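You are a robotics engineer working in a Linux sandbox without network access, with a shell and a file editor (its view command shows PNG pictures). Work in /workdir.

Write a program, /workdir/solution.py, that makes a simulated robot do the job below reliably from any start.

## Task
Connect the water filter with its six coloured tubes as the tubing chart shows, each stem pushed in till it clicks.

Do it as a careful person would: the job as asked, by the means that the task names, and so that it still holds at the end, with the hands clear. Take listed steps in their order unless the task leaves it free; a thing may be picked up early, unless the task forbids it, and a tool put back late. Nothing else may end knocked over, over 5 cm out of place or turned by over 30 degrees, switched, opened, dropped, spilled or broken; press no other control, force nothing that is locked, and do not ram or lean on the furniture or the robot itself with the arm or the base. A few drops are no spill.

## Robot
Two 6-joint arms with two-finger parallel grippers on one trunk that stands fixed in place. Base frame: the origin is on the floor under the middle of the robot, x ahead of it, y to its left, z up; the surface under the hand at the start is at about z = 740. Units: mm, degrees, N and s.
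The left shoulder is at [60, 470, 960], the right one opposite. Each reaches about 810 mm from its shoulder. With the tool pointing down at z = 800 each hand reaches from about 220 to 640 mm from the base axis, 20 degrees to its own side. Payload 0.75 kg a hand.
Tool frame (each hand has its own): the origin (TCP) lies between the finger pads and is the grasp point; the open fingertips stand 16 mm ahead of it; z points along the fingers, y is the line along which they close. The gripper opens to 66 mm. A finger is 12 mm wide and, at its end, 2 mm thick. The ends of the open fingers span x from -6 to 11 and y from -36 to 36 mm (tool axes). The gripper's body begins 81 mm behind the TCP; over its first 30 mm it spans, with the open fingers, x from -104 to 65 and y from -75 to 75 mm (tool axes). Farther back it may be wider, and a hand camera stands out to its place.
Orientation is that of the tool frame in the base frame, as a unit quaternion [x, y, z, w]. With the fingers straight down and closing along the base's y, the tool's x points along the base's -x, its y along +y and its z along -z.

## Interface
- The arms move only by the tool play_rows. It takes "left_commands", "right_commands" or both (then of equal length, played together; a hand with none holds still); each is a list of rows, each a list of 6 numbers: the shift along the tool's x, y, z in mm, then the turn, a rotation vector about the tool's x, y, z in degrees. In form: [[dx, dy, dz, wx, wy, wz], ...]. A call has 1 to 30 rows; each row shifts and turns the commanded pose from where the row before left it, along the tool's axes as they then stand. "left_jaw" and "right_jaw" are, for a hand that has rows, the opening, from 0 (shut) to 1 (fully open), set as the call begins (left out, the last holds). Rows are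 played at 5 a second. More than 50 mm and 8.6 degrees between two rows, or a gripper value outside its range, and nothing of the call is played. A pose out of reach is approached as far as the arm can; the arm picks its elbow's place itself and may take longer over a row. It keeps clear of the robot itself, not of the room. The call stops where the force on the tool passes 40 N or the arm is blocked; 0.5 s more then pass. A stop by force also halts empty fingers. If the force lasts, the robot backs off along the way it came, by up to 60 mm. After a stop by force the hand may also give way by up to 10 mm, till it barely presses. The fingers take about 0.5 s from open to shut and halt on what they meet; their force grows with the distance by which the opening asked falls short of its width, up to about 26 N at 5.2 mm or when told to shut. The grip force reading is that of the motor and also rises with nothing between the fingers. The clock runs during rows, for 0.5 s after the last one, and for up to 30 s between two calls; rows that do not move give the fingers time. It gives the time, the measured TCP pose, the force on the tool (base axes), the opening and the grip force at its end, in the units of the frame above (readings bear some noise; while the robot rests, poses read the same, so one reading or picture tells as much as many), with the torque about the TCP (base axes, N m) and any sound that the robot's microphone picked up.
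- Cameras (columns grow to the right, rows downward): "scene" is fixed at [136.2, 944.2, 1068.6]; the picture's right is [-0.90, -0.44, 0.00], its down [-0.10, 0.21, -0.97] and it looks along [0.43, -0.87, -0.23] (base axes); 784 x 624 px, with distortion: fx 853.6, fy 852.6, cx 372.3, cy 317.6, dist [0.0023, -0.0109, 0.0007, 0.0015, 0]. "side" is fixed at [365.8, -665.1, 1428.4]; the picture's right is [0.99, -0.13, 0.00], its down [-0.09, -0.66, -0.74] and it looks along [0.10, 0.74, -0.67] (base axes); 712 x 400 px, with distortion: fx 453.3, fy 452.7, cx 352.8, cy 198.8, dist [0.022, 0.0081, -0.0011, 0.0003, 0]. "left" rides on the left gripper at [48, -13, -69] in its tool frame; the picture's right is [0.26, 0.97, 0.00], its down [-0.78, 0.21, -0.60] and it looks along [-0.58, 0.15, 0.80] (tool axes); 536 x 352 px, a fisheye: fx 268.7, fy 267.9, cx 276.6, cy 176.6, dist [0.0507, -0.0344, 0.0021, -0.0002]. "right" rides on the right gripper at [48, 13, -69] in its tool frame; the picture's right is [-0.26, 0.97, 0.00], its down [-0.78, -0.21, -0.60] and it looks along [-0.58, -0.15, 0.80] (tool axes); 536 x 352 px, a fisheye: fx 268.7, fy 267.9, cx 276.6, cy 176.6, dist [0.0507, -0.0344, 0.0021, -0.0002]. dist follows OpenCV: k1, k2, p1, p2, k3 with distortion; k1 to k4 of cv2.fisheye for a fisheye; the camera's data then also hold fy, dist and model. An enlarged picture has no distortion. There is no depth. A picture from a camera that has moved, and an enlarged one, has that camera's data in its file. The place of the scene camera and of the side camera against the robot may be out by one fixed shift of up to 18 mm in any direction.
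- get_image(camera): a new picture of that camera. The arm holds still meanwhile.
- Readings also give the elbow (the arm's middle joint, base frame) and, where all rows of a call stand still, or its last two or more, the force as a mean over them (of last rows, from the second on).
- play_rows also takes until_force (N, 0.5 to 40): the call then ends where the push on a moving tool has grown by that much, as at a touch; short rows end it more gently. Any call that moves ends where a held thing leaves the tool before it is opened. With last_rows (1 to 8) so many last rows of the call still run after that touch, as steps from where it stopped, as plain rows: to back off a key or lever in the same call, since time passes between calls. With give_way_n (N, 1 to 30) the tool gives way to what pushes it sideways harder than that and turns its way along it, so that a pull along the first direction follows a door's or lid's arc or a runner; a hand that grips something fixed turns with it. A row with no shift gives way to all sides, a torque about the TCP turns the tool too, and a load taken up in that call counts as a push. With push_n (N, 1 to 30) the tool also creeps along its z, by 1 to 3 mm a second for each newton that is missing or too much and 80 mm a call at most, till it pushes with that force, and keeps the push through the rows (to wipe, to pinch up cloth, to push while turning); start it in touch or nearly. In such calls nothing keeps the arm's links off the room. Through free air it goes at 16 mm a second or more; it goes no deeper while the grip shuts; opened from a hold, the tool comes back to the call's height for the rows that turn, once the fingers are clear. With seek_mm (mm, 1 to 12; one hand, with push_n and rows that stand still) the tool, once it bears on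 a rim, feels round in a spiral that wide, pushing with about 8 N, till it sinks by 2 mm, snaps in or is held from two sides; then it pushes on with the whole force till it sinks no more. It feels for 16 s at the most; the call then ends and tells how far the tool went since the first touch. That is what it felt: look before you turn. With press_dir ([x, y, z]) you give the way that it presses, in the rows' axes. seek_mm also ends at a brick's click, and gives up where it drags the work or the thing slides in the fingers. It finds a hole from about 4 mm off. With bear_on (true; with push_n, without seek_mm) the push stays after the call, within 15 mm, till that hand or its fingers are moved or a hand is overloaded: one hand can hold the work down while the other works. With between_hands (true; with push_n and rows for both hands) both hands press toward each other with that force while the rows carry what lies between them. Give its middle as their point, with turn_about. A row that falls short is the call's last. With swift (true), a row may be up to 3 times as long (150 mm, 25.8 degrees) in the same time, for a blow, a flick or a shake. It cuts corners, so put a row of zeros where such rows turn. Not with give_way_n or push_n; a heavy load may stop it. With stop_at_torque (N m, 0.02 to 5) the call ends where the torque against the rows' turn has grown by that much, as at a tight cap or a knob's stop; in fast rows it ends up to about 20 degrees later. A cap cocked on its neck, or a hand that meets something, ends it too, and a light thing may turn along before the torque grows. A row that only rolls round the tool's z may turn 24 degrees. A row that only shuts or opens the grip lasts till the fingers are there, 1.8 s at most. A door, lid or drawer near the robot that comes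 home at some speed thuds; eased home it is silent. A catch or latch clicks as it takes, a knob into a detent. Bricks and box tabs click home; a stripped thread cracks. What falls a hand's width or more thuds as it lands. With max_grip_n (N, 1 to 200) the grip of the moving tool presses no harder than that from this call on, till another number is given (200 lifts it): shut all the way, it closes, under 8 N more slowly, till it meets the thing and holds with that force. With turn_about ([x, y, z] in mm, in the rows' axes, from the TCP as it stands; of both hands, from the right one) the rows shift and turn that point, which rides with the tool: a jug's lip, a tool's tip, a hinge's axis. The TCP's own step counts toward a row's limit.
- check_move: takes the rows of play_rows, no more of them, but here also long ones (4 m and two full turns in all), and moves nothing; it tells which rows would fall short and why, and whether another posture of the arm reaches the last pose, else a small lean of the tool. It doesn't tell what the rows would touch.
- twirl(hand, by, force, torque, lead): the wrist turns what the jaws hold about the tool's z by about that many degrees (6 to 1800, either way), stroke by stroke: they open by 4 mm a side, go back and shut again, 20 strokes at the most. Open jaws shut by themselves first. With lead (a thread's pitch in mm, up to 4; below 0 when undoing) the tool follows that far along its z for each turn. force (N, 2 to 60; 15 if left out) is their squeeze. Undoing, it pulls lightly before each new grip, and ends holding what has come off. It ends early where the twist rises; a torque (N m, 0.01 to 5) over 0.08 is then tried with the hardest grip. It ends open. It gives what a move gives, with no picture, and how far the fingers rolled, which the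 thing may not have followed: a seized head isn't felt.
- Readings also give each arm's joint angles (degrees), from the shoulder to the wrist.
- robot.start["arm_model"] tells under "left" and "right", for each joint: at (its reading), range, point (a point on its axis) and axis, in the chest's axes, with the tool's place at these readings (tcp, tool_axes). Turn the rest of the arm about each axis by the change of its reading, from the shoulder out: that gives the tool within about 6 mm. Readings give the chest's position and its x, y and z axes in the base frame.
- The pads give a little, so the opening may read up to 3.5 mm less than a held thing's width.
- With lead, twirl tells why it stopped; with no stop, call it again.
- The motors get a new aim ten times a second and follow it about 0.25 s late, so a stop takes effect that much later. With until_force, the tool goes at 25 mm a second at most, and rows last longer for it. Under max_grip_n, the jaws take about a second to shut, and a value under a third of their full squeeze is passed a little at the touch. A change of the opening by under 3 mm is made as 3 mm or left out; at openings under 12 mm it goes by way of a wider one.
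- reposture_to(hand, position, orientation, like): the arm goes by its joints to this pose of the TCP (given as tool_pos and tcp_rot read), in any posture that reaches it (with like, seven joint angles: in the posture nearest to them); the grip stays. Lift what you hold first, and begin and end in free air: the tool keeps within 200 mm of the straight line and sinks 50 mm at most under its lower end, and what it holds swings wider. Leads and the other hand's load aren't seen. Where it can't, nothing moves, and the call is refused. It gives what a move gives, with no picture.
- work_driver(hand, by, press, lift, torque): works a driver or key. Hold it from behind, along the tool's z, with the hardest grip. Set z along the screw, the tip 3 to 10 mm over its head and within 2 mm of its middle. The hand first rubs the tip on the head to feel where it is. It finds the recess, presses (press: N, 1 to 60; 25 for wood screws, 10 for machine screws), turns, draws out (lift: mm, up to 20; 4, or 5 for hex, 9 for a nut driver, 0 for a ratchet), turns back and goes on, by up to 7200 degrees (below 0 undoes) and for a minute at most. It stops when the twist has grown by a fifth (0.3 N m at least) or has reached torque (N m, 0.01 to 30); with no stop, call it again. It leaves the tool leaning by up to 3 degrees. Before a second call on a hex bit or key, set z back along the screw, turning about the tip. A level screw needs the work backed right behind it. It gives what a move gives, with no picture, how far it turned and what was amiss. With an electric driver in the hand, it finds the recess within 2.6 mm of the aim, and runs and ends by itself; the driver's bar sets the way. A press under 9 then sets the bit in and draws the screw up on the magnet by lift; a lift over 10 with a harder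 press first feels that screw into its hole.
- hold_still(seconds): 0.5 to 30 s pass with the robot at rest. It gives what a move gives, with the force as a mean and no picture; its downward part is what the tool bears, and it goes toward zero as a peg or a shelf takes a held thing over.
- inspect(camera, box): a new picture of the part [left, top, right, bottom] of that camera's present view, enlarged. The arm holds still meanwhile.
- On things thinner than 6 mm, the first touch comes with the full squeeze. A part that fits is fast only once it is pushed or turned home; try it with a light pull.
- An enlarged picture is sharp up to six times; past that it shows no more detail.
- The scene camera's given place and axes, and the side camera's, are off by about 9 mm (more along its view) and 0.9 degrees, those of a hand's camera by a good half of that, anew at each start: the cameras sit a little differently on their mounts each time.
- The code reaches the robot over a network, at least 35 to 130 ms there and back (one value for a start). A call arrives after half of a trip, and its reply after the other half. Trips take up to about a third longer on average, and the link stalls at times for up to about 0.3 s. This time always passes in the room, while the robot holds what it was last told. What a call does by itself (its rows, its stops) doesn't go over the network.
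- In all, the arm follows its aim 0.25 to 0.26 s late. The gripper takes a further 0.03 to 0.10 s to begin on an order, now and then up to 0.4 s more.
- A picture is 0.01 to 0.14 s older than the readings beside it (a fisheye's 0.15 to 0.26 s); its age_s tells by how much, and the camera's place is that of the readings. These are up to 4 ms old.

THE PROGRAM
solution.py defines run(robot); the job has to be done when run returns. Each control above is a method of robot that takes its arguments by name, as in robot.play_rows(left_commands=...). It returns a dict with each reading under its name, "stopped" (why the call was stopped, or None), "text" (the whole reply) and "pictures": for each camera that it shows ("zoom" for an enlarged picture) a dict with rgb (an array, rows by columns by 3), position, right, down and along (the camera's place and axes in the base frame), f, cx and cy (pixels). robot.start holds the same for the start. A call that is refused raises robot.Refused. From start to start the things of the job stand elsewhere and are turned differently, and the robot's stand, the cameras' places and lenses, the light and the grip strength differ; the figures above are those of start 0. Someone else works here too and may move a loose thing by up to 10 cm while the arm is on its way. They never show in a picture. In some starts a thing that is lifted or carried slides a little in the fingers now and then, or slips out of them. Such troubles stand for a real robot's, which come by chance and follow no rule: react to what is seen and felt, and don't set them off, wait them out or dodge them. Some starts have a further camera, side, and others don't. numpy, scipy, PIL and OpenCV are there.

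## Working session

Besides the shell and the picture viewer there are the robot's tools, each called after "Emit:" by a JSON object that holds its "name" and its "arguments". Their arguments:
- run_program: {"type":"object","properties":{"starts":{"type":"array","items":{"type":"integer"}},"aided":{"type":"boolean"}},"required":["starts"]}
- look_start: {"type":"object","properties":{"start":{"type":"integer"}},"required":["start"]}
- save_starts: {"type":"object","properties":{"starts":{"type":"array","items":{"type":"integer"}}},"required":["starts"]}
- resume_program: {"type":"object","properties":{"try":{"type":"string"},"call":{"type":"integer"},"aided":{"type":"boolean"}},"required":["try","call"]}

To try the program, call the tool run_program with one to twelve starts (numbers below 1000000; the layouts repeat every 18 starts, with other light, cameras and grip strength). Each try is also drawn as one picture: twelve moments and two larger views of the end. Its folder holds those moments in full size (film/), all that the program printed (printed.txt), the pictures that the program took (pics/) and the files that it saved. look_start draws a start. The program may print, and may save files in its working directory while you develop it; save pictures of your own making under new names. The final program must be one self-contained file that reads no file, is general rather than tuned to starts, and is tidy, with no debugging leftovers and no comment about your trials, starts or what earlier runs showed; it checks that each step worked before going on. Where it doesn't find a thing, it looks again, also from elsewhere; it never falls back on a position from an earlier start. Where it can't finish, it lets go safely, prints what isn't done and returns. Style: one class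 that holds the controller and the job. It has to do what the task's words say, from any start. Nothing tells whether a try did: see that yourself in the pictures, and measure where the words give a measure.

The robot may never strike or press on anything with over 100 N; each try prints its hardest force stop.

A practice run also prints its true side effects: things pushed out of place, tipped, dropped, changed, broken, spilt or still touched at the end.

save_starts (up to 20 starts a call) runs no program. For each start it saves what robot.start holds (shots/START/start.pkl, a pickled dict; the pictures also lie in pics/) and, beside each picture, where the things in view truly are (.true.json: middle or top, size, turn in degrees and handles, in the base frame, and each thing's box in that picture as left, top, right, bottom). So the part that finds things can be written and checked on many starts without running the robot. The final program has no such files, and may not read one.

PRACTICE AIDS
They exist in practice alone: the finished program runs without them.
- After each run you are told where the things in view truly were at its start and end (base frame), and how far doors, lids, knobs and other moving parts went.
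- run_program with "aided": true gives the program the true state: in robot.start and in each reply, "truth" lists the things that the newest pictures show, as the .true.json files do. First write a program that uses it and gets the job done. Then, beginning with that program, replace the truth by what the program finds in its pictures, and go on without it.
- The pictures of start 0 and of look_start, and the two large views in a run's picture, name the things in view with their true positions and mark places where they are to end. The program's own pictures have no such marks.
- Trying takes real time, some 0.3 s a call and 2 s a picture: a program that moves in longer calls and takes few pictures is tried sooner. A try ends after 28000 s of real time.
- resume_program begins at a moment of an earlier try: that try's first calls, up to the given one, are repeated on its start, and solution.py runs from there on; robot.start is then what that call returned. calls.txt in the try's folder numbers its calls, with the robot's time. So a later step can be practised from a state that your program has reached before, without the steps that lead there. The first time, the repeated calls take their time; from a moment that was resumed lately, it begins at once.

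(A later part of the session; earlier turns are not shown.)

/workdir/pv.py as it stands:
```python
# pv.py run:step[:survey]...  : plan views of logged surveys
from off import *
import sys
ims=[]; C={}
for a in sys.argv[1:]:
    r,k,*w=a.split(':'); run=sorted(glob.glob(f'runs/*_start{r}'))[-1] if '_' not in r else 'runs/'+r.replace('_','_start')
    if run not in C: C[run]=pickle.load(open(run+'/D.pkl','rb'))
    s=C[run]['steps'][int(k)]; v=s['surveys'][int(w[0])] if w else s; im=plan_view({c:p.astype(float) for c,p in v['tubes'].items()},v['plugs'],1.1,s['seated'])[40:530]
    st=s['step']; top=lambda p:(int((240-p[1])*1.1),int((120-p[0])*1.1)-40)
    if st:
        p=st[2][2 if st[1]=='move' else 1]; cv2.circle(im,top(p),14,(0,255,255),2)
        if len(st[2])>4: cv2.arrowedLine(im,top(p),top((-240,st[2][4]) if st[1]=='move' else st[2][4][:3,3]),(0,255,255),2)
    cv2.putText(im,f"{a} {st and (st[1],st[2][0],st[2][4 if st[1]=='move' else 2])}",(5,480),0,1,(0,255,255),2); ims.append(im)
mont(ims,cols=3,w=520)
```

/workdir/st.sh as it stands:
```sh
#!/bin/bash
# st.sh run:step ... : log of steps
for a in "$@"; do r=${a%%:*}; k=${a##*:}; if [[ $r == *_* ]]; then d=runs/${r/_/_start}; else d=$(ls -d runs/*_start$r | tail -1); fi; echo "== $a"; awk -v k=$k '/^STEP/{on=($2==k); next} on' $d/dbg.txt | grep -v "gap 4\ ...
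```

Emit:
{"name": "run_program", "arguments": {"starts": [36,37,38,39,40,41,42,44], "aided": true}}

```text
start 36: the program ran to its end; ended at 1822 s after 1286 calls; force stops 8, the hardest at 56 N; side effects: none; picture: runs/030_start36/film.png
truly, at the start (base frame, mm): red tube middle [316.0, 342.0, 746.0]; red stem plug middle [403.0, 299.0, 748.0], turned -134.0 degrees; red stem plug middle [390.0, 277.0, 748.0], turned -114.0 degrees; white tube middle [353.0, 393.0, 744.0]; white stem plug middle [423.0, 472.0, 747.0], turned -61.0 degrees; white stem plug middle [457.0, 405.0, 747.0], turned -64.0 degrees; green tube middle [376.0, 125.0, 744.0]; green stem plug middle [475.0, 93.0, 747.0], turned -127.0 degrees; green stem plug middle [434.0, 39.0, 747.0], turned -127.0 degrees; blue tube middle [318.0, 249.0, 744.0]; blue stem plug middle [436.0, 248.0, 747.0], turned -107.0 degrees; blue stem plug middle [416.0, 183.0, 747.0], turned -107.0 degrees; black tube middle [372.0, -50.0, 744.0]; black stem plug middle [467.0, -10.0, 747.0], turned -86.0 degrees; black stem plug middle [472.0, -78.0, 747.0], turned -86.0 degrees; yellow tube middle [370.0, -295.0, 752.0]
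truly, at the end (base frame, mm): red tube middle [419.0, 377.0, 776.0]; red stem plug middle [517.0, 420.0, 785.0], turned -90.0 degrees; red stem plug middle [517.0, 335.0, 785.0], turned -90.0 degrees; white tube middle [420.0, 249.0, 773.0]; white stem plug middle [517.0, 285.0, 785.0], turned -90.0 degrees; white stem plug middle [517.0, 215.0, 785.0], turned -90.0 degrees; green tube middle [420.0, 128.0, 774.0]; green stem plug middle [517.0, 165.0, 785.0], turned -89.0 degrees; green stem plug middle [517.0, 95.0, 785.0], turned -90.0 degrees; blue tube middle [415.0, -60.0, 768.0]; blue stem plug middle [517.0, 45.0, 785.0], turned -90.0 degrees; blue stem plug middle [516.0, -170.0, 785.0], turned -91.0 degrees; black tube middle [419.0, -45.0, 773.0]; black stem plug middle [516.0, -5.0, 785.0], turned -89.0 degrees; black stem plug middle [517.0, -85.0, 785.0], turned -90.0 degrees; yellow tube middle [419.0, -265.0, 766.0]
seated 11 steps 24

start 37: the program ran to its end; ended at 1924 s after 1417 calls; force stops 4, the hardest at 40 N; side effects: none; picture: runs/030_start37/film.png
truly, at the start (base frame, mm): red tube middle [429.0, 263.0, 744.0]; red stem plug middle [529.0, 289.0, 747.0], turned -94.0 degrees; red stem plug middle [524.0, 221.0, 747.0], turned -94.0 degrees; white tube middle [420.0, 362.0, 744.0]; white stem plug middle [513.0, 408.0, 747.0], turned -84.0 degrees; white stem plug middle [521.0, 340.0, 747.0], turned -83.0 degrees; green tube middle [396.0, 56.0, 744.0]; green stem plug middle [499.0, 45.0, 747.0], turned -116.0 degrees; green stem plug middle [469.0, -19.0, 747.0], turned -117.0 degrees; blue tube middle [386.0, 85.0, 748.0]; blue stem plug middle [447.0, 184.0, 747.0], turned -50.0 degrees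; blue stem plug middle [487.0, 145.0, 748.0], turned -43.0 degrees; black tube middle [328.0, -101.0, 744.0]; black stem plug middle [432.0, -109.0, 747.0], turned -113.0 degrees; black stem plug middle [405.0, -171.0, 747.0], turned -113.0 degrees; yellow tube middle [416.0, -357.0, 752.0]
truly, at the end (base frame, mm): red tube middle [469.0, 327.0, 776.0]; red stem plug middle [566.0, 370.0, 785.0], turned -89.0 degrees; red stem plug middle [567.0, 285.0, 785.0], turned -90.0 degrees; white tube middle [470.0, 199.0, 773.0]; white stem plug middle [567.0, 235.0, 785.0], turned -90.0 degrees; white stem plug middle [567.0, 165.0, 785.0], turned -90.0 degrees; green tube middle [491.0, 86.0, 770.0]; green stem plug middle [567.0, 115.0, 785.0], turned -91.0 degrees; green stem plug middle [567.0, 45.0, 785.0], turned -90.0 degrees; blue tube middle [465.0, -112.0, 773.0]; blue stem plug middle [567.0, -5.0, 785.0], turned -89.0 degrees; blue stem plug middle [567.0, -219.0, 785.0], turned -91.0 degrees; black tube middle [469.0, -95.0, 771.0]; black stem plug middle [565.0, -55.0, 785.0], turned -90.0 degrees; black stem plug middle [567.0, -135.0, 785.0], turned -90.0 degrees; yellow tube middle [469.0, -315.0, 766.0]
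seated 11 steps 28

start 38: the program ran to its end; ended at 1326 s after 996 calls; force stops 3, the hardest at 40 N; side effects: ro red a on the floor; ro red b on the floor; picture: runs/030_start38/film.png
truly, at the start (base frame, mm): red tube middle [347.0, 108.0, 744.0]; red stem plug middle [406.0, 190.0, 747.0], turned -54.0 degrees; red stem plug middle [433.0, 156.0, 747.0], turned -43.0 degrees; white tube middle [267.0, 308.0, 744.0]; white stem plug middle [371.0, 302.0, 747.0], turned -113.0 degrees; white stem plug middle [345.0, 239.0, 747.0], turned -113.0 degrees; green tube middle [323.0, -217.0, 746.0]; green stem plug middle [411.0, -164.0, 748.0], turned -78.0 degrees; green stem plug middle [427.0, -229.0, 748.0], turned -78.0 degrees; blue tube middle [328.0, -51.0, 746.0]; blue stem plug middle [410.0, 15.0, 752.0], turned 143.0 degrees; blue stem plug middle [429.0, -2.0, 750.0], turned 105.0 degrees; black tube middle [387.0, -162.0, 744.0]; black stem plug middle [484.0, -125.0, 747.0], turned -88.0 degrees; black stem plug middle [486.0, -193.0, 747.0], turned -88.0 degrees; yellow tube middle [372.0, -437.0, 752.0]
truly, at the end (base frame, mm): red tube middle [202.0, 537.0, 4.0]; red stem plug middle [180.0, 650.0, 7.0], turned -12.0 degrees; red stem plug middle [310.0, 593.0, 8.0], turned -45.0 degrees; white tube middle [419.0, 98.0, 771.0]; white stem plug middle [516.0, 135.0, 785.0], turned -90.0 degrees; white stem plug middle [516.0, 65.0, 785.0], turned -90.0 degrees; green tube middle [420.0, -22.0, 777.0]; green stem plug middle [516.0, 15.0, 785.0], turned -92.0 degrees; green stem plug middle [517.0, -55.0, 785.0], turned -90.0 degrees; blue tube middle [416.0, -214.0, 773.0]; blue stem plug middle [516.0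, -320.0, 785.0], turned 89.0 degrees; blue stem plug middle [517.0, -105.0, 785.0], turned 90.0 degrees; black tube middle [420.0, -193.0, 770.0]; black stem plug middle [516.0, -155.0, 785.0], turned -90.0 degrees; black stem plug middle [517.0, -235.0, 785.0], turned -90.0 degrees; yellow tube middle [419.0, -414.0, 766.0]
Not done: the red tube is not home in port 0.
Not done: the red tube is not home in port 1.
seated 9 steps 17

start 39: the program ran to its end; ended at 1767 s after 1300 calls; force stops 14, the hardest at 63 N; side effects: none; picture: runs/030_start39/film.png
truly, at the start (base frame, mm): red tube middle [404.0, 309.0, 754.0]; red stem plug middle [503.0, 295.0, 747.0], turned -115.0 degrees; red stem plug middle [475.0, 234.0, 747.0], turned -115.0 degrees; white tube middle [339.0, 310.0, 744.0]; white stem plug middle [412.0, 384.0, 747.0], turned -64.0 degrees; white stem plug middle [442.0, 323.0, 747.0], turned -64.0 degrees; green tube middle [393.0, 19.0, 744.0]; green stem plug middle [496.0, 23.0, 747.0], turned -107.0 degrees; green stem plug middle [478.0, -38.0, 747.0], turned -105.0 degrees; blue tube middle [342.0, 117.0, 746.0]; blue stem plug middle [425.0, 186.0, 750.0], turned 141.0 degrees; blue stem plug middle [447.0, 151.0, 747.0], turned 100.0 degrees; black tube middle [355.0, -134.0, 744.0]; black stem plug middle [458.0, -120.0, 747.0], turned -101.0 degrees; black stem plug middle [445.0, -187.0, 747.0], turned -101.0 degrees; yellow tube middle [435.0, -349.0, 752.0]
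truly, at the end (base frame, mm): red tube middle [471.0, 334.0, 785.0]; red stem plug middle [567.0, 370.0, 785.0], turned -89.0 degrees; red stem plug middle [567.0, 285.0, 785.0], turned -90.0 degrees; white tube middle [469.0, 198.0, 772.0]; white stem plug middle [566.0, 235.0, 785.0], turned -90.0 degrees; white stem plug middle [567.0, 165.0, 785.0], turned -90.0 degrees; green tube middle [470.0, 78.0, 778.0]; green stem plug middle [567.0, 115.0, 785.0], turned -90.0 degrees; green stem plug middle [567.0, 45.0, 785.0], turned -90.0 degrees; blue tube middle [464.0, -114.0, 774.0]; blue stem plug middle [567.0, -220.0, 785.0], turned 89.0 degrees; blue stem plug middle [566.0, -5.0, 785.0], turned 92.0 degrees; black tube middle [500.0, -56.0, 801.0]; black stem plug middle [566.0, -55.0, 785.0], turned -90.0 degrees; black stem plug middle [567.0, -134.0, 785.0], turned -92.0 degrees; yellow tube middle [470.0, -310.0, 765.0]
seated 11 steps 25

start 40: the program ran to its end; ended at 1909 s after 1367 calls; force stops 3, the hardest at 40 N; side effects: none; picture: runs/030_start40/film.png
truly, at the start (base frame, mm): red tube middle [369.0, 299.0, 744.0]; red stem plug middle [474.0, 284.0, 747.0], turned -122.0 degrees; red stem plug middle [438.0, 226.0, 747.0], turned -122.0 degrees; white tube middle [304.0, 388.0, 744.0]; white stem plug middle [405.0, 413.0, 747.0], turned -96.0 degrees; white stem plug middle [398.0, 345.0, 747.0], turned -96.0 degrees; green tube middle [374.0, 55.0, 744.0]; green stem plug middle [478.0, 40.0, 747.0], turned -119.0 degrees; green stem plug middle [445.0, -19.0, 747.0], turned -119.0 degrees; blue tube middle [277.0, 139.0, 744.0]; blue stem plug middle [390.0, 176.0, 747.0], turned -89.0 degrees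; blue stem plug middle [391.0, 108.0, 747.0], turned -89.0 degrees; black tube middle [334.0, -210.0, 744.0]; black stem plug middle [404.0, -134.0, 747.0], turned -62.0 degrees; black stem plug middle [436.0, -194.0, 747.0], turned -62.0 degrees; yellow tube middle [381.0, -329.0, 752.0]
truly, at the end (base frame, mm): red tube middle [420.0, 321.0, 774.0]; red stem plug middle [517.0, 370.0, 785.0], turned -90.0 degrees; red stem plug middle [517.0, 285.0, 785.0], turned -90.0 degrees; white tube middle [420.0, 198.0, 773.0]; white stem plug middle [517.0, 235.0, 785.0], turned -90.0 degrees; white stem plug middle [517.0, 165.0, 785.0], turned -90.0 degrees; green tube middle [419.0, 75.0, 777.0]; green stem plug middle [517.0, 115.0, 785.0], turned -90.0 degrees; green stem plug middle [516.0, 45.0, 785.0], turned -90.0 degrees; blue tube middle [416.0, -114.0, 767.0]; blue stem plug middle [517.0, -5.0, 785.0], turned -89.0 degrees; blue stem plug middle [517.0, -220.0, 785.0], turned -91.0 degrees; black tube middle [421.0, -88.0, 770.0]; black stem plug middle [517.0, -55.0, 785.0], turned -90.0 degrees; black stem plug middle [517.0, -135.0, 785.0], turned -90.0 degrees; yellow tube middle [419.0, -313.0, 765.0]
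seated 11 steps 26

start 41: the program ran to its end; ended at 2364 s after 1676 calls; force stops 1, the hardest at 40 N; side effects: none; picture: runs/030_start41/film.png
truly, at the start (base frame, mm): red tube middle [331.0, 371.0, 744.0]; red stem plug middle [431.0, 345.0, 747.0], turned -124.0 degrees; red stem plug middle [393.0, 288.0, 747.0], turned -124.0 degrees; white tube middle [248.0, 399.0, 745.0]; white stem plug middle [352.0, 435.0, 747.0], turned -89.0 degrees; white stem plug middle [339.0, 345.0, 748.0], turned -100.0 degrees; green tube middle [421.0, 85.0, 744.0]; green stem plug middle [524.0, 98.0, 747.0], turned -102.0 degrees; green stem plug middle [511.0, 31.0, 747.0], turned -102.0 degrees; blue tube middle [379.0, 123.0, 746.0]; blue stem plug middle [462.0, 203.0, 748.0], turned -60.0 degrees; blue stem plug middle [474.0, 179.0, 748.0], turned -45.0 degrees; black tube middle [314.0, 4.0, 744.0]; black stem plug middle [413.0, 20.0, 747.0], turned -100.0 degrees; black stem plug middle [410.0, -28.0, 747.0], turned -91.0 degrees; yellow tube middle [439.0, -278.0, 752.0]
truly, at the end (base frame, mm): red tube middle [469.0, 377.0, 777.0]; red stem plug middle [567.0, 420.0, 785.0], turned -90.0 degrees; red stem plug middle [567.0, 335.0, 785.0], turned -90.0 degrees; white tube middle [469.0, 248.0, 774.0]; white stem plug middle [566.0, 285.0, 785.0], turned -90.0 degrees; white stem plug middle [567.0, 215.0, 785.0], turned -90.0 degrees; green tube middle [469.0, 128.0, 776.0]; green stem plug middle [566.0, 165.0, 785.0], turned -90.0 degrees; green stem plug middle [567.0, 95.0, 785.0], turned -90.0 degrees; blue tube middle [465.0, -66.0, 769.0]; blue stem plug middle [567.0, 45.0, 785.0], turned -91.0 degrees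; blue stem plug middle [566.0, -170.0, 785.0], turned -91.0 degrees; black tube middle [469.0, -44.0, 774.0]; black stem plug middle [565.0, -5.0, 785.0], turned -90.0 degrees; black stem plug middle [566.0, -85.0, 785.0], turned -89.0 degrees; yellow tube middle [470.0, -260.0, 765.0]
seated 11 steps 29

start 42: the program ran to its end; ended at 1666 s after 1213 calls; force stops 2, the hardest at 40 N; side effects: none; picture: runs/030_start42/film.png
truly, at the start (base frame, mm): red tube middle [305.0, 160.0, 744.0]; red stem plug middle [398.0, 205.0, 747.0], turned -84.0 degrees; red stem plug middle [406.0, 137.0, 747.0], turned -84.0 degrees; white tube middle [273.0, 341.0, 744.0]; white stem plug middle [357.0, 402.0, 747.0], turned -74.0 degrees; white stem plug middle [376.0, 337.0, 747.0], turned -73.0 degrees; green tube middle [362.0, -37.0, 747.0]; green stem plug middle [467.0, -45.0, 748.0], turned -114.0 degrees; green stem plug middle [435.0, -113.0, 748.0], turned -118.0 degrees; blue tube middle [392.0, 13.0, 744.0]; blue stem plug middle [459.0, 120.0, 747.0], turned -49.0 degrees; blue stem plug middle [517.0, 22.0, 747.0], turned -69.0 degrees; black tube middle [394.0, -191.0, 744.0]; black stem plug middle [477.0, -129.0, 747.0], turned -72.0 degrees; black stem plug middle [498.0, -194.0, 747.0], turned -72.0 degrees; yellow tube middle [422.0, -344.0, 752.0]
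truly, at the end (base frame, mm): red tube middle [468.0, 327.0, 776.0]; red stem plug middle [566.0, 370.0, 785.0], turned -90.0 degrees; red stem plug middle [566.0, 285.0, 785.0], turned -90.0 degrees; white tube middle [470.0, 198.0, 772.0]; white stem plug middle [567.0, 235.0, 785.0], turned -90.0 degrees; white stem plug middle [567.0, 165.0, 785.0], turned -90.0 degrees; green tube middle [470.0, 77.0, 774.0]; green stem plug middle [567.0, 115.0, 785.0], turned -91.0 degrees; green stem plug middle [567.0, 45.0, 785.0], turned -90.0 degrees; blue tube middle [473.0, -95.0, 773.0]; blue stem plug middle [566.0, -5.0, 785.0], turned -90.0 degrees; blue stem plug middle [567.0, -220.0, 785.0], turned -91.0 degrees; black tube middle [471.0, -94.0, 765.0]; black stem plug middle [567.0, -55.0, 785.0], turned -89.0 degrees; black stem plug middle [567.0, -135.0, 785.0], turned -90.0 degrees; yellow tube middle [469.0, -314.0, 766.0]
seated 11 steps 21

start 44: the program ran to its end; ended at 1654 s after 1176 calls; force stops 2, the hardest at 40 N; side effects: ro red a on the floor; ro red b on the floor; picture: runs/030_start44/film.png
truly, at the start (base frame, mm): red tube middle [369.0, 203.0, 744.0]; red stem plug middle [464.0, 243.0, 747.0], turned -86.0 degrees; red stem plug middle [469.0, 175.0, 747.0], turned -86.0 degrees; white tube middle [283.0, 335.0, 744.0]; white stem plug middle [386.0, 351.0, 747.0], turned -100.0 degrees; white stem plug middle [373.0, 284.0, 747.0], turned -100.0 degrees; green tube middle [288.0, -36.0, 744.0]; green stem plug middle [392.0, -48.0, 747.0], turned -115.0 degrees; green stem plug middle [362.0, -109.0, 747.0], turned -115.0 degrees; blue tube middle [339.0, -12.0, 747.0]; blue stem plug middle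 [433.0, 48.0, 747.0], turned -65.0 degrees; blue stem plug middle [462.0, -14.0, 747.0], turned -66.0 degrees; black tube middle [324.0, -179.0, 744.0]; black stem plug middle [425.0, -156.0, 747.0], turned -96.0 degrees; black stem plug middle [417.0, -224.0, 747.0], turned -96.0 degrees; yellow tube middle [376.0, -393.0, 752.0]
truly, at the end (base frame, mm): red tube middle [132.0, 636.0, 4.0]; red stem plug middle [234.0, 633.0, 7.0], turned -108.0 degrees; red stem plug middle [223.0, 606.0, 7.0], turned -93.0 degrees; white tube middle [419.0, 149.0, 773.0]; white stem plug middle [516.0, 185.0, 785.0], turned -90.0 degrees; white stem plug middle [517.0, 115.0, 785.0], turned -90.0 degrees; green tube middle [420.0, 28.0, 775.0]; green stem plug middle [517.0, 65.0, 785.0], turned -90.0 degrees; green stem plug middle [517.0, -5.0, 785.0], turned -90.0 degrees; blue tube middle [415.0, -153.0, 775.0]; blue stem plug middle [516.0, -55.0, 785.0], turned -89.0 degrees; blue stem plug middle [516.0, -270.0, 785.0], turned -91.0 degrees; black tube middle [420.0, -145.0, 773.0]; black stem plug middle [517.0, -105.0, 785.0], turned -90.0 degrees; black stem plug middle [517.0, -185.0, 785.0], turned -91.0 degrees; yellow tube middle [419.0, -364.0, 766.0]
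Not done: the red tube is not home in port 0.
Not done: the red tube is not home in port 1.
seated 9 steps 21
```

```bash
cd /workdir; python3 sum.py runs/030_*; ./st.sh 38:0 38:1 44:0 44:1 | head -30
```

```text
030_start36 0:mred155S 1:mred155(w-)S 2:mred155 3:mgre-55 4:mblu-310(w0.0) 5:mblu-310(w0.0) 6:mblu-310(w0.0) 7:mblu-310(w0.0) 8:mblu-310 9:mgre-145S 10:YEL10 11:BLA8x2 12:bla7x3(push)S 13:BLA7 14:BLU9 15:sblu6 16:BLU6x2 17:GRE5 18:GRE4 19:WHI3 20:WHI2 21:RED1S 22:RED0 23:-
030_start37 0:mred155 1:mblu-460 2:mgre-145 3:mblu-310 4:mgre-145 5:mblu-310 6:mblu-310 7:mgre-145(w9.6) 8:YEL10 9:BLA8 10:bla7(nofit) 11:BLA7 12:BLU9S 13:sblu6 14:blu6(push)T 15:BLU6x2 16:GRE5 17:WHI3x3S 18:sgre4 19:sgre4U 20:sgre4 21:WHI2 22:sgre4 23:GRE4 24:RED1x2 25:red0(held)S 26:RED0 27:-
030_start38 0:mred155 1:mblu-310 2:mgre-145 3:mred155 4:mgre-145 5:mblu-310 6:mred155 7:YEL10x2S 8:BLA8 9:BLA7 10:BLU9 11:BLU6 12:GRE5x2 13:GRE4 14:WHI3x3S 15:WHI2 16:-
030_start39 0:mred155 1:mwhi5 2:mgre-115 3:mblu-310 4:mblu-310 5:mgre-145 6:mwhi5(w13.3) 7:mred155 8:YEL10 9:BLA8 10:bla7(push)S 11:BLA7 12:BLU9 13:BLU6S 14:GRE5x2S 15:GRE4S 16:swhi3S 17:swhi3S 18:swhi3S 19:mwhi5 20:WHI3 21:WHI2 22:RED1 23:RED0S 24:-
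030_start40 0:mred155 1:mgre-115 2:mblu-310(w0.0)S 3:mblu-310(w0.0) 4:mgre-115 5:mblu-310(w0.2) 6:mgre-115 7:mblu-310(w0.0) 8:mgre-115 9:mblu-310(w0.0) 10:mgre-115 11:mwhi5 12:YEL10 13:BLA8 14:BLA7 15:blu9(push)S 16:BLU9 17:blu6(held) 18:BLU6 19:GRE5x2 20:GRE4S 21:WHI3 22:WHI2 23:RED1 24:RED0 25:-
030_start41 0:mbla-475(w0.0) 1:mbla-475(w0.0) 2:mbla-475(w0.0) 3:mwhi65(w0.0) 4:mbla-475(w0.0) 5:mwhi65(w0.0) 6:mbla-475(w0.0) 7:mblu-520 8:mgre-205 9:mblu-310 10:mwhi65(w0.0) 11:mwhi65(w0.0) 12:mwhi65(w0.0) 13:YEL10 14:BLA8 15:BLA7x2 16:BLU9 17:sblu6 18:GRE5S 19:sblu6 20:BLA8!REOPEN 21:BLU6 22:GRE4 23:WHI3 24:WHI2 25:mred155 26:RED1 27:RED0 28:-
030_start42 0:mred155 1:mgre-145 2:mblu-310 3:mgre-145 4:mgre-145 5:mgre-145 6:YEL10 7:BLA8 8:BLA7 9:sblu9 10:BLU9S 11:sblu6 12:BLU6 13:GRE5S 14:GRE4 15:WHI3 16:whi2x8(push) 17:WHI2 18:RED1 19:RED0 20:-
030_start44 0:mred155 1:mred155 2:mred155T 3:mblu-235 4:mblu-235 5:mgre-100 6:mblu-310 7:mgre-130 8:mblu-310(w0.0) 9:mblu-295 10:YEL10 11:BLA8 12:BLA7 13:BLU9 14:sblu6 15:BLU6x2 16:GRE5S 17:GRE4x3 18:WHI3x2 19:WHI2 20:-
== 38:0
MOVE red port 155 cost 0 at -214 -214 3 -28 grip 2 left 5 -15 0 24
  grip 5.7 call 83
  pinch 0.5 0.9 0.0
== 38:1
MOVE blue port -310 cost 0 at -267 -350 3 97 grip 1 right 5 0 0 24
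  grip 5.4 call 139
  pinch 1.0 0.1 0.0
== 44:0
MOVE red port 155 cost 0 at -214 -105 3 -111 grip 2 left 18 0 0 24
  grip 5.6 call 83
  pinch 0.5 -0.2 0.0
== 44:1
MOVE red port 155 cost 0 at -234 168 3 -91 grip 2 left 18 0 0 24
  grip 5.2 call 138
  pinch 0.5 -0.0 0.0
```

View /workdir/runs/030_start38/film.png

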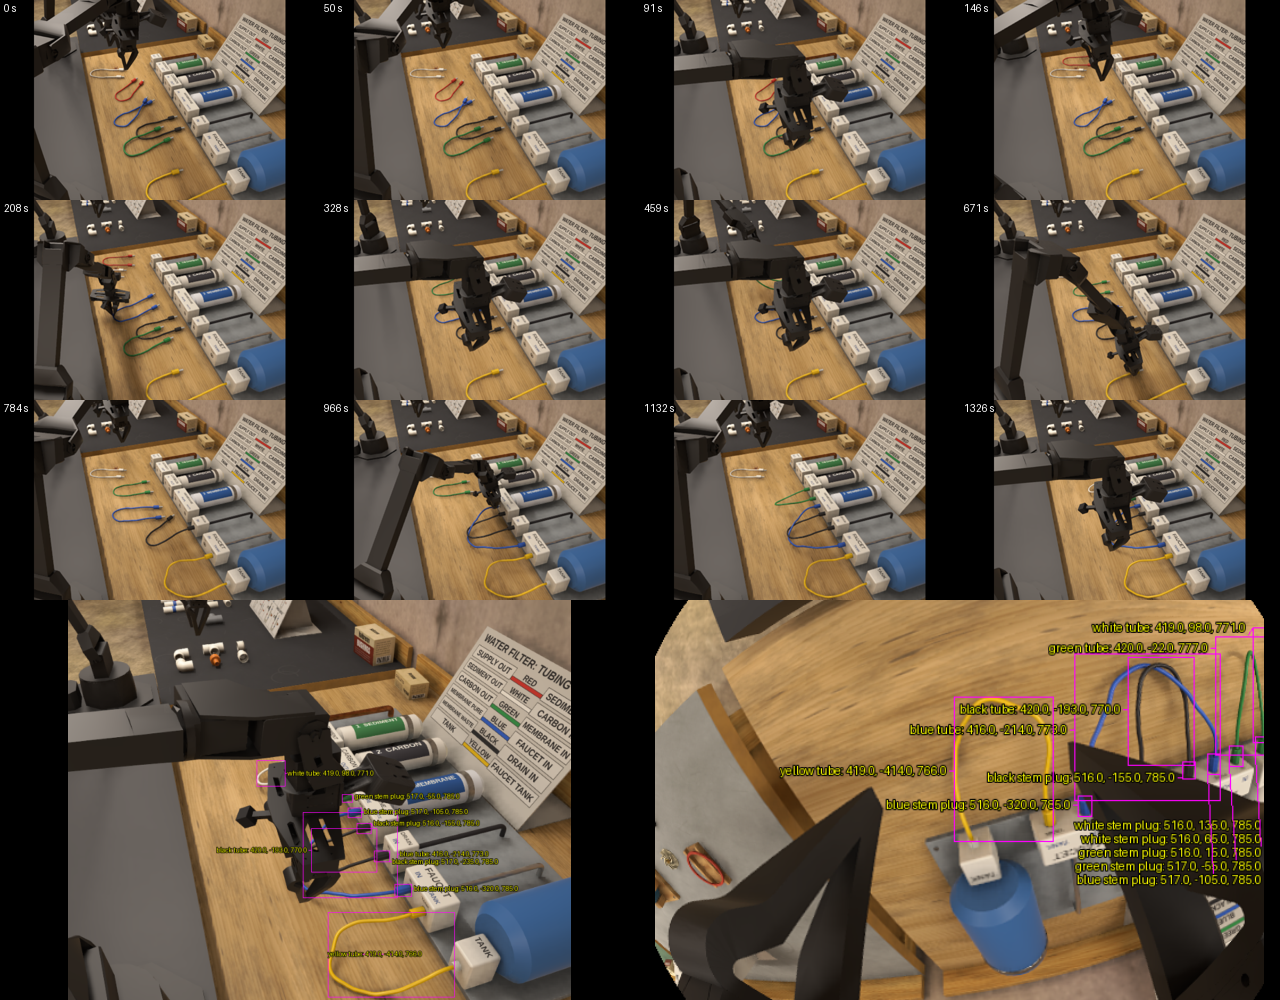

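```bash
cd /workdir; python3 pv.py 38:0 38:1 38:2 38:3 38:4 38:5 38:6 38:7 44:0 44:1 44:2 44:3 44:4 44:5 44:6 44:7 44:8 44:9
```

```text
(no output)
```

View /workdir/v/m.png

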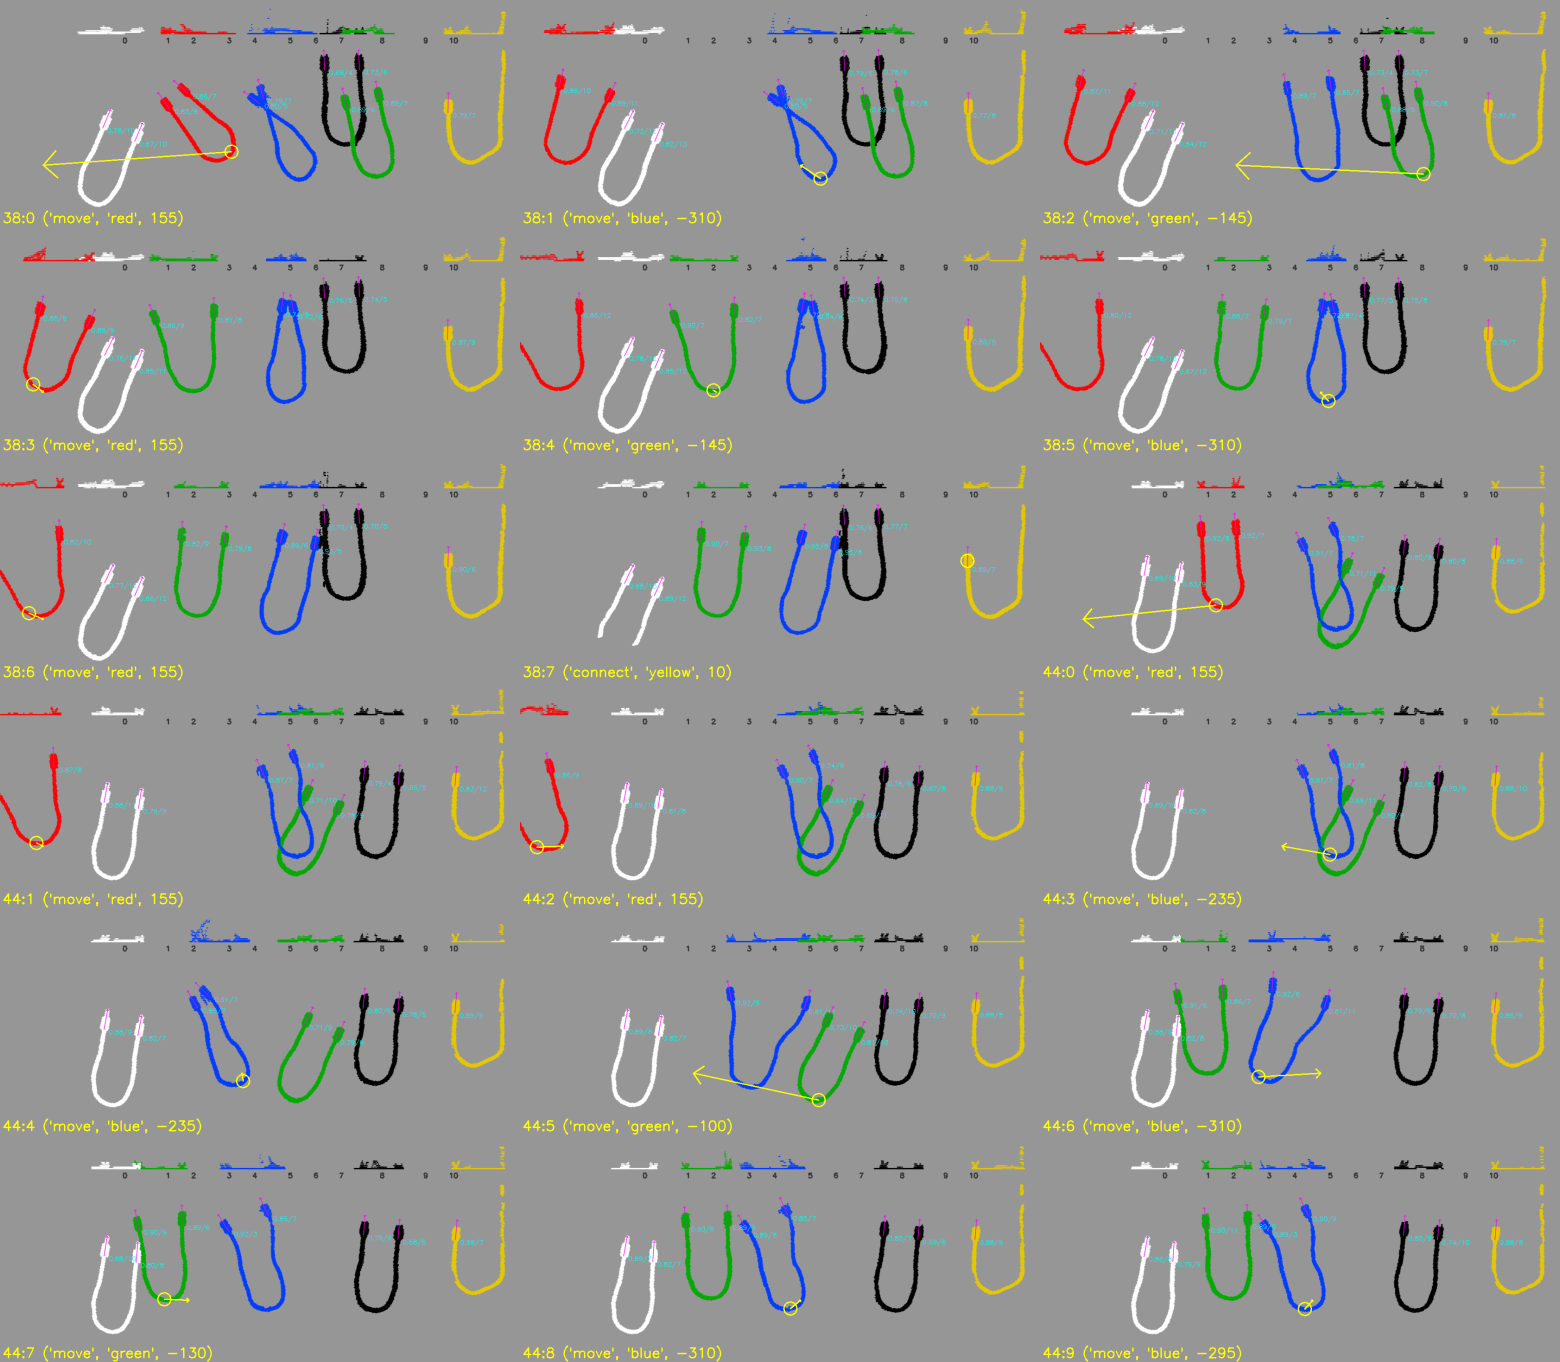

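```bash
cd /workdir; ./st.sh 36:0 36:1 36:4 36:5 36:8 40:2 40:3 40:5 41:0 41:1 41:3 41:5 44:8 | cut -c1-100; python3 tv.py 4 390 36:4 36:8 40:2 40:3 41:0 41:3 44:8 36:1
```

```text
== 36:0
MOVE red port 155 cost 0 at -258 -46 3 -123 grip 1 left 5 0 0 24
   STOP 83 stopped in row 1 (left hand): the force on the tool passed its limit at 46 N (the reading
  grip 6.5 call 83
  pinch -2.5 1.6 0.0
== 36:1
MOVE red port 155 cost 0 at -264 -57 3 -94 grip 2 left 18 0 0 24
   STOP 137 stopped in row 3 (left hand): the force on the tool passed its limit at 40 N (the readin
  pinch None
== 36:4
MOVE blue port -310 cost 0 at -280 -159 3 -95 grip 1 left 5 0 0 24
  grip 0.0 call 291
  grip 0.0 call 297
  pinch None
== 36:5
MOVE blue port -310 cost 0 at -280 -161 3 -87 grip 1 left 5 0 0 24
  grip 0.0 call 341
  grip 0.0 call 347
  pinch None
== 36:8
MOVE blue port -310 cost 0 at -279 -166 3 -73 grip 2 left 5 -15 0 24
  grip 5.6 call 491
  pinch -1.9 -0.6 0.0
== 40:2
MOVE blue port -310 cost 0 at -321 -228 4 -111 grip 5 left 30 -15 0 24
  grip 0.0 call 193
  grip 0.0 call 199
  pinch None
   STOP 200 stopped in row 3 (left hand): the held thing left the tool; the commanded pose is now th
== 40:3
MOVE blue port -310 cost 0 at -323 -232 3 -105 grip 5 left 30 -15 0 24
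  grip 0.0 call 243
  grip 0.0 call 249
  pinch None
== 40:5
MOVE blue port -310 cost 0 at -322 -221 3 -109 grip 5 left 30 -15 0 24
  grip 0.9 call 348
  grip 0.2 call 354
  pinch None
== 41:0
MOVE black port -475 cost 0 at -320 -409 3 75 grip 2 right 18 0 0 24
  grip 0.4 call 82
  grip 0.0 call 88
  pinch None
== 41:1
MOVE black port -475 cost 0 at -319 -404 3 67 grip 2 right 18 0 0 24
  grip 0.0 call 132
  grip 0.0 call 138
  pinch None
== 41:3
MOVE white port 65 cost 0 at -334 21 3 6 grip 2 left 5 15 0 24
  grip 0.4 call 233
  grip 0.0 call 239
  pinch None
== 41:5
MOVE white port 65 cost 0 at -334 19 3 13 grip 2 left 5 15 0 24
  grip 0.0 call 335
  grip 0.0 call 341
  pinch None
== 44:8
MOVE blue port -310 cost 0 at -257 -290 4 -77 grip 2 left 18 0 0 24
  grip 0.8 call 523
  grip 0.0 call 529
  pinch NoneTraceback (most recent call last):
  File "/workdir/tv.py", line 14, in <module>
    F=[]; c=j.pixels(v,p[:3][None])[0]; e=j.pixels(v,(p[:3]+28*heading(*p[3:]))[None])[0]; cv2.arrowedLine(im,tuple(c.astype(int).tolist()),tuple(e.astype(int).tolist()),(255,0,255),1,cv2.LINE_AA)
                       ^
NameError: name 'p' is not defined. Did you mean: 'np'?
```

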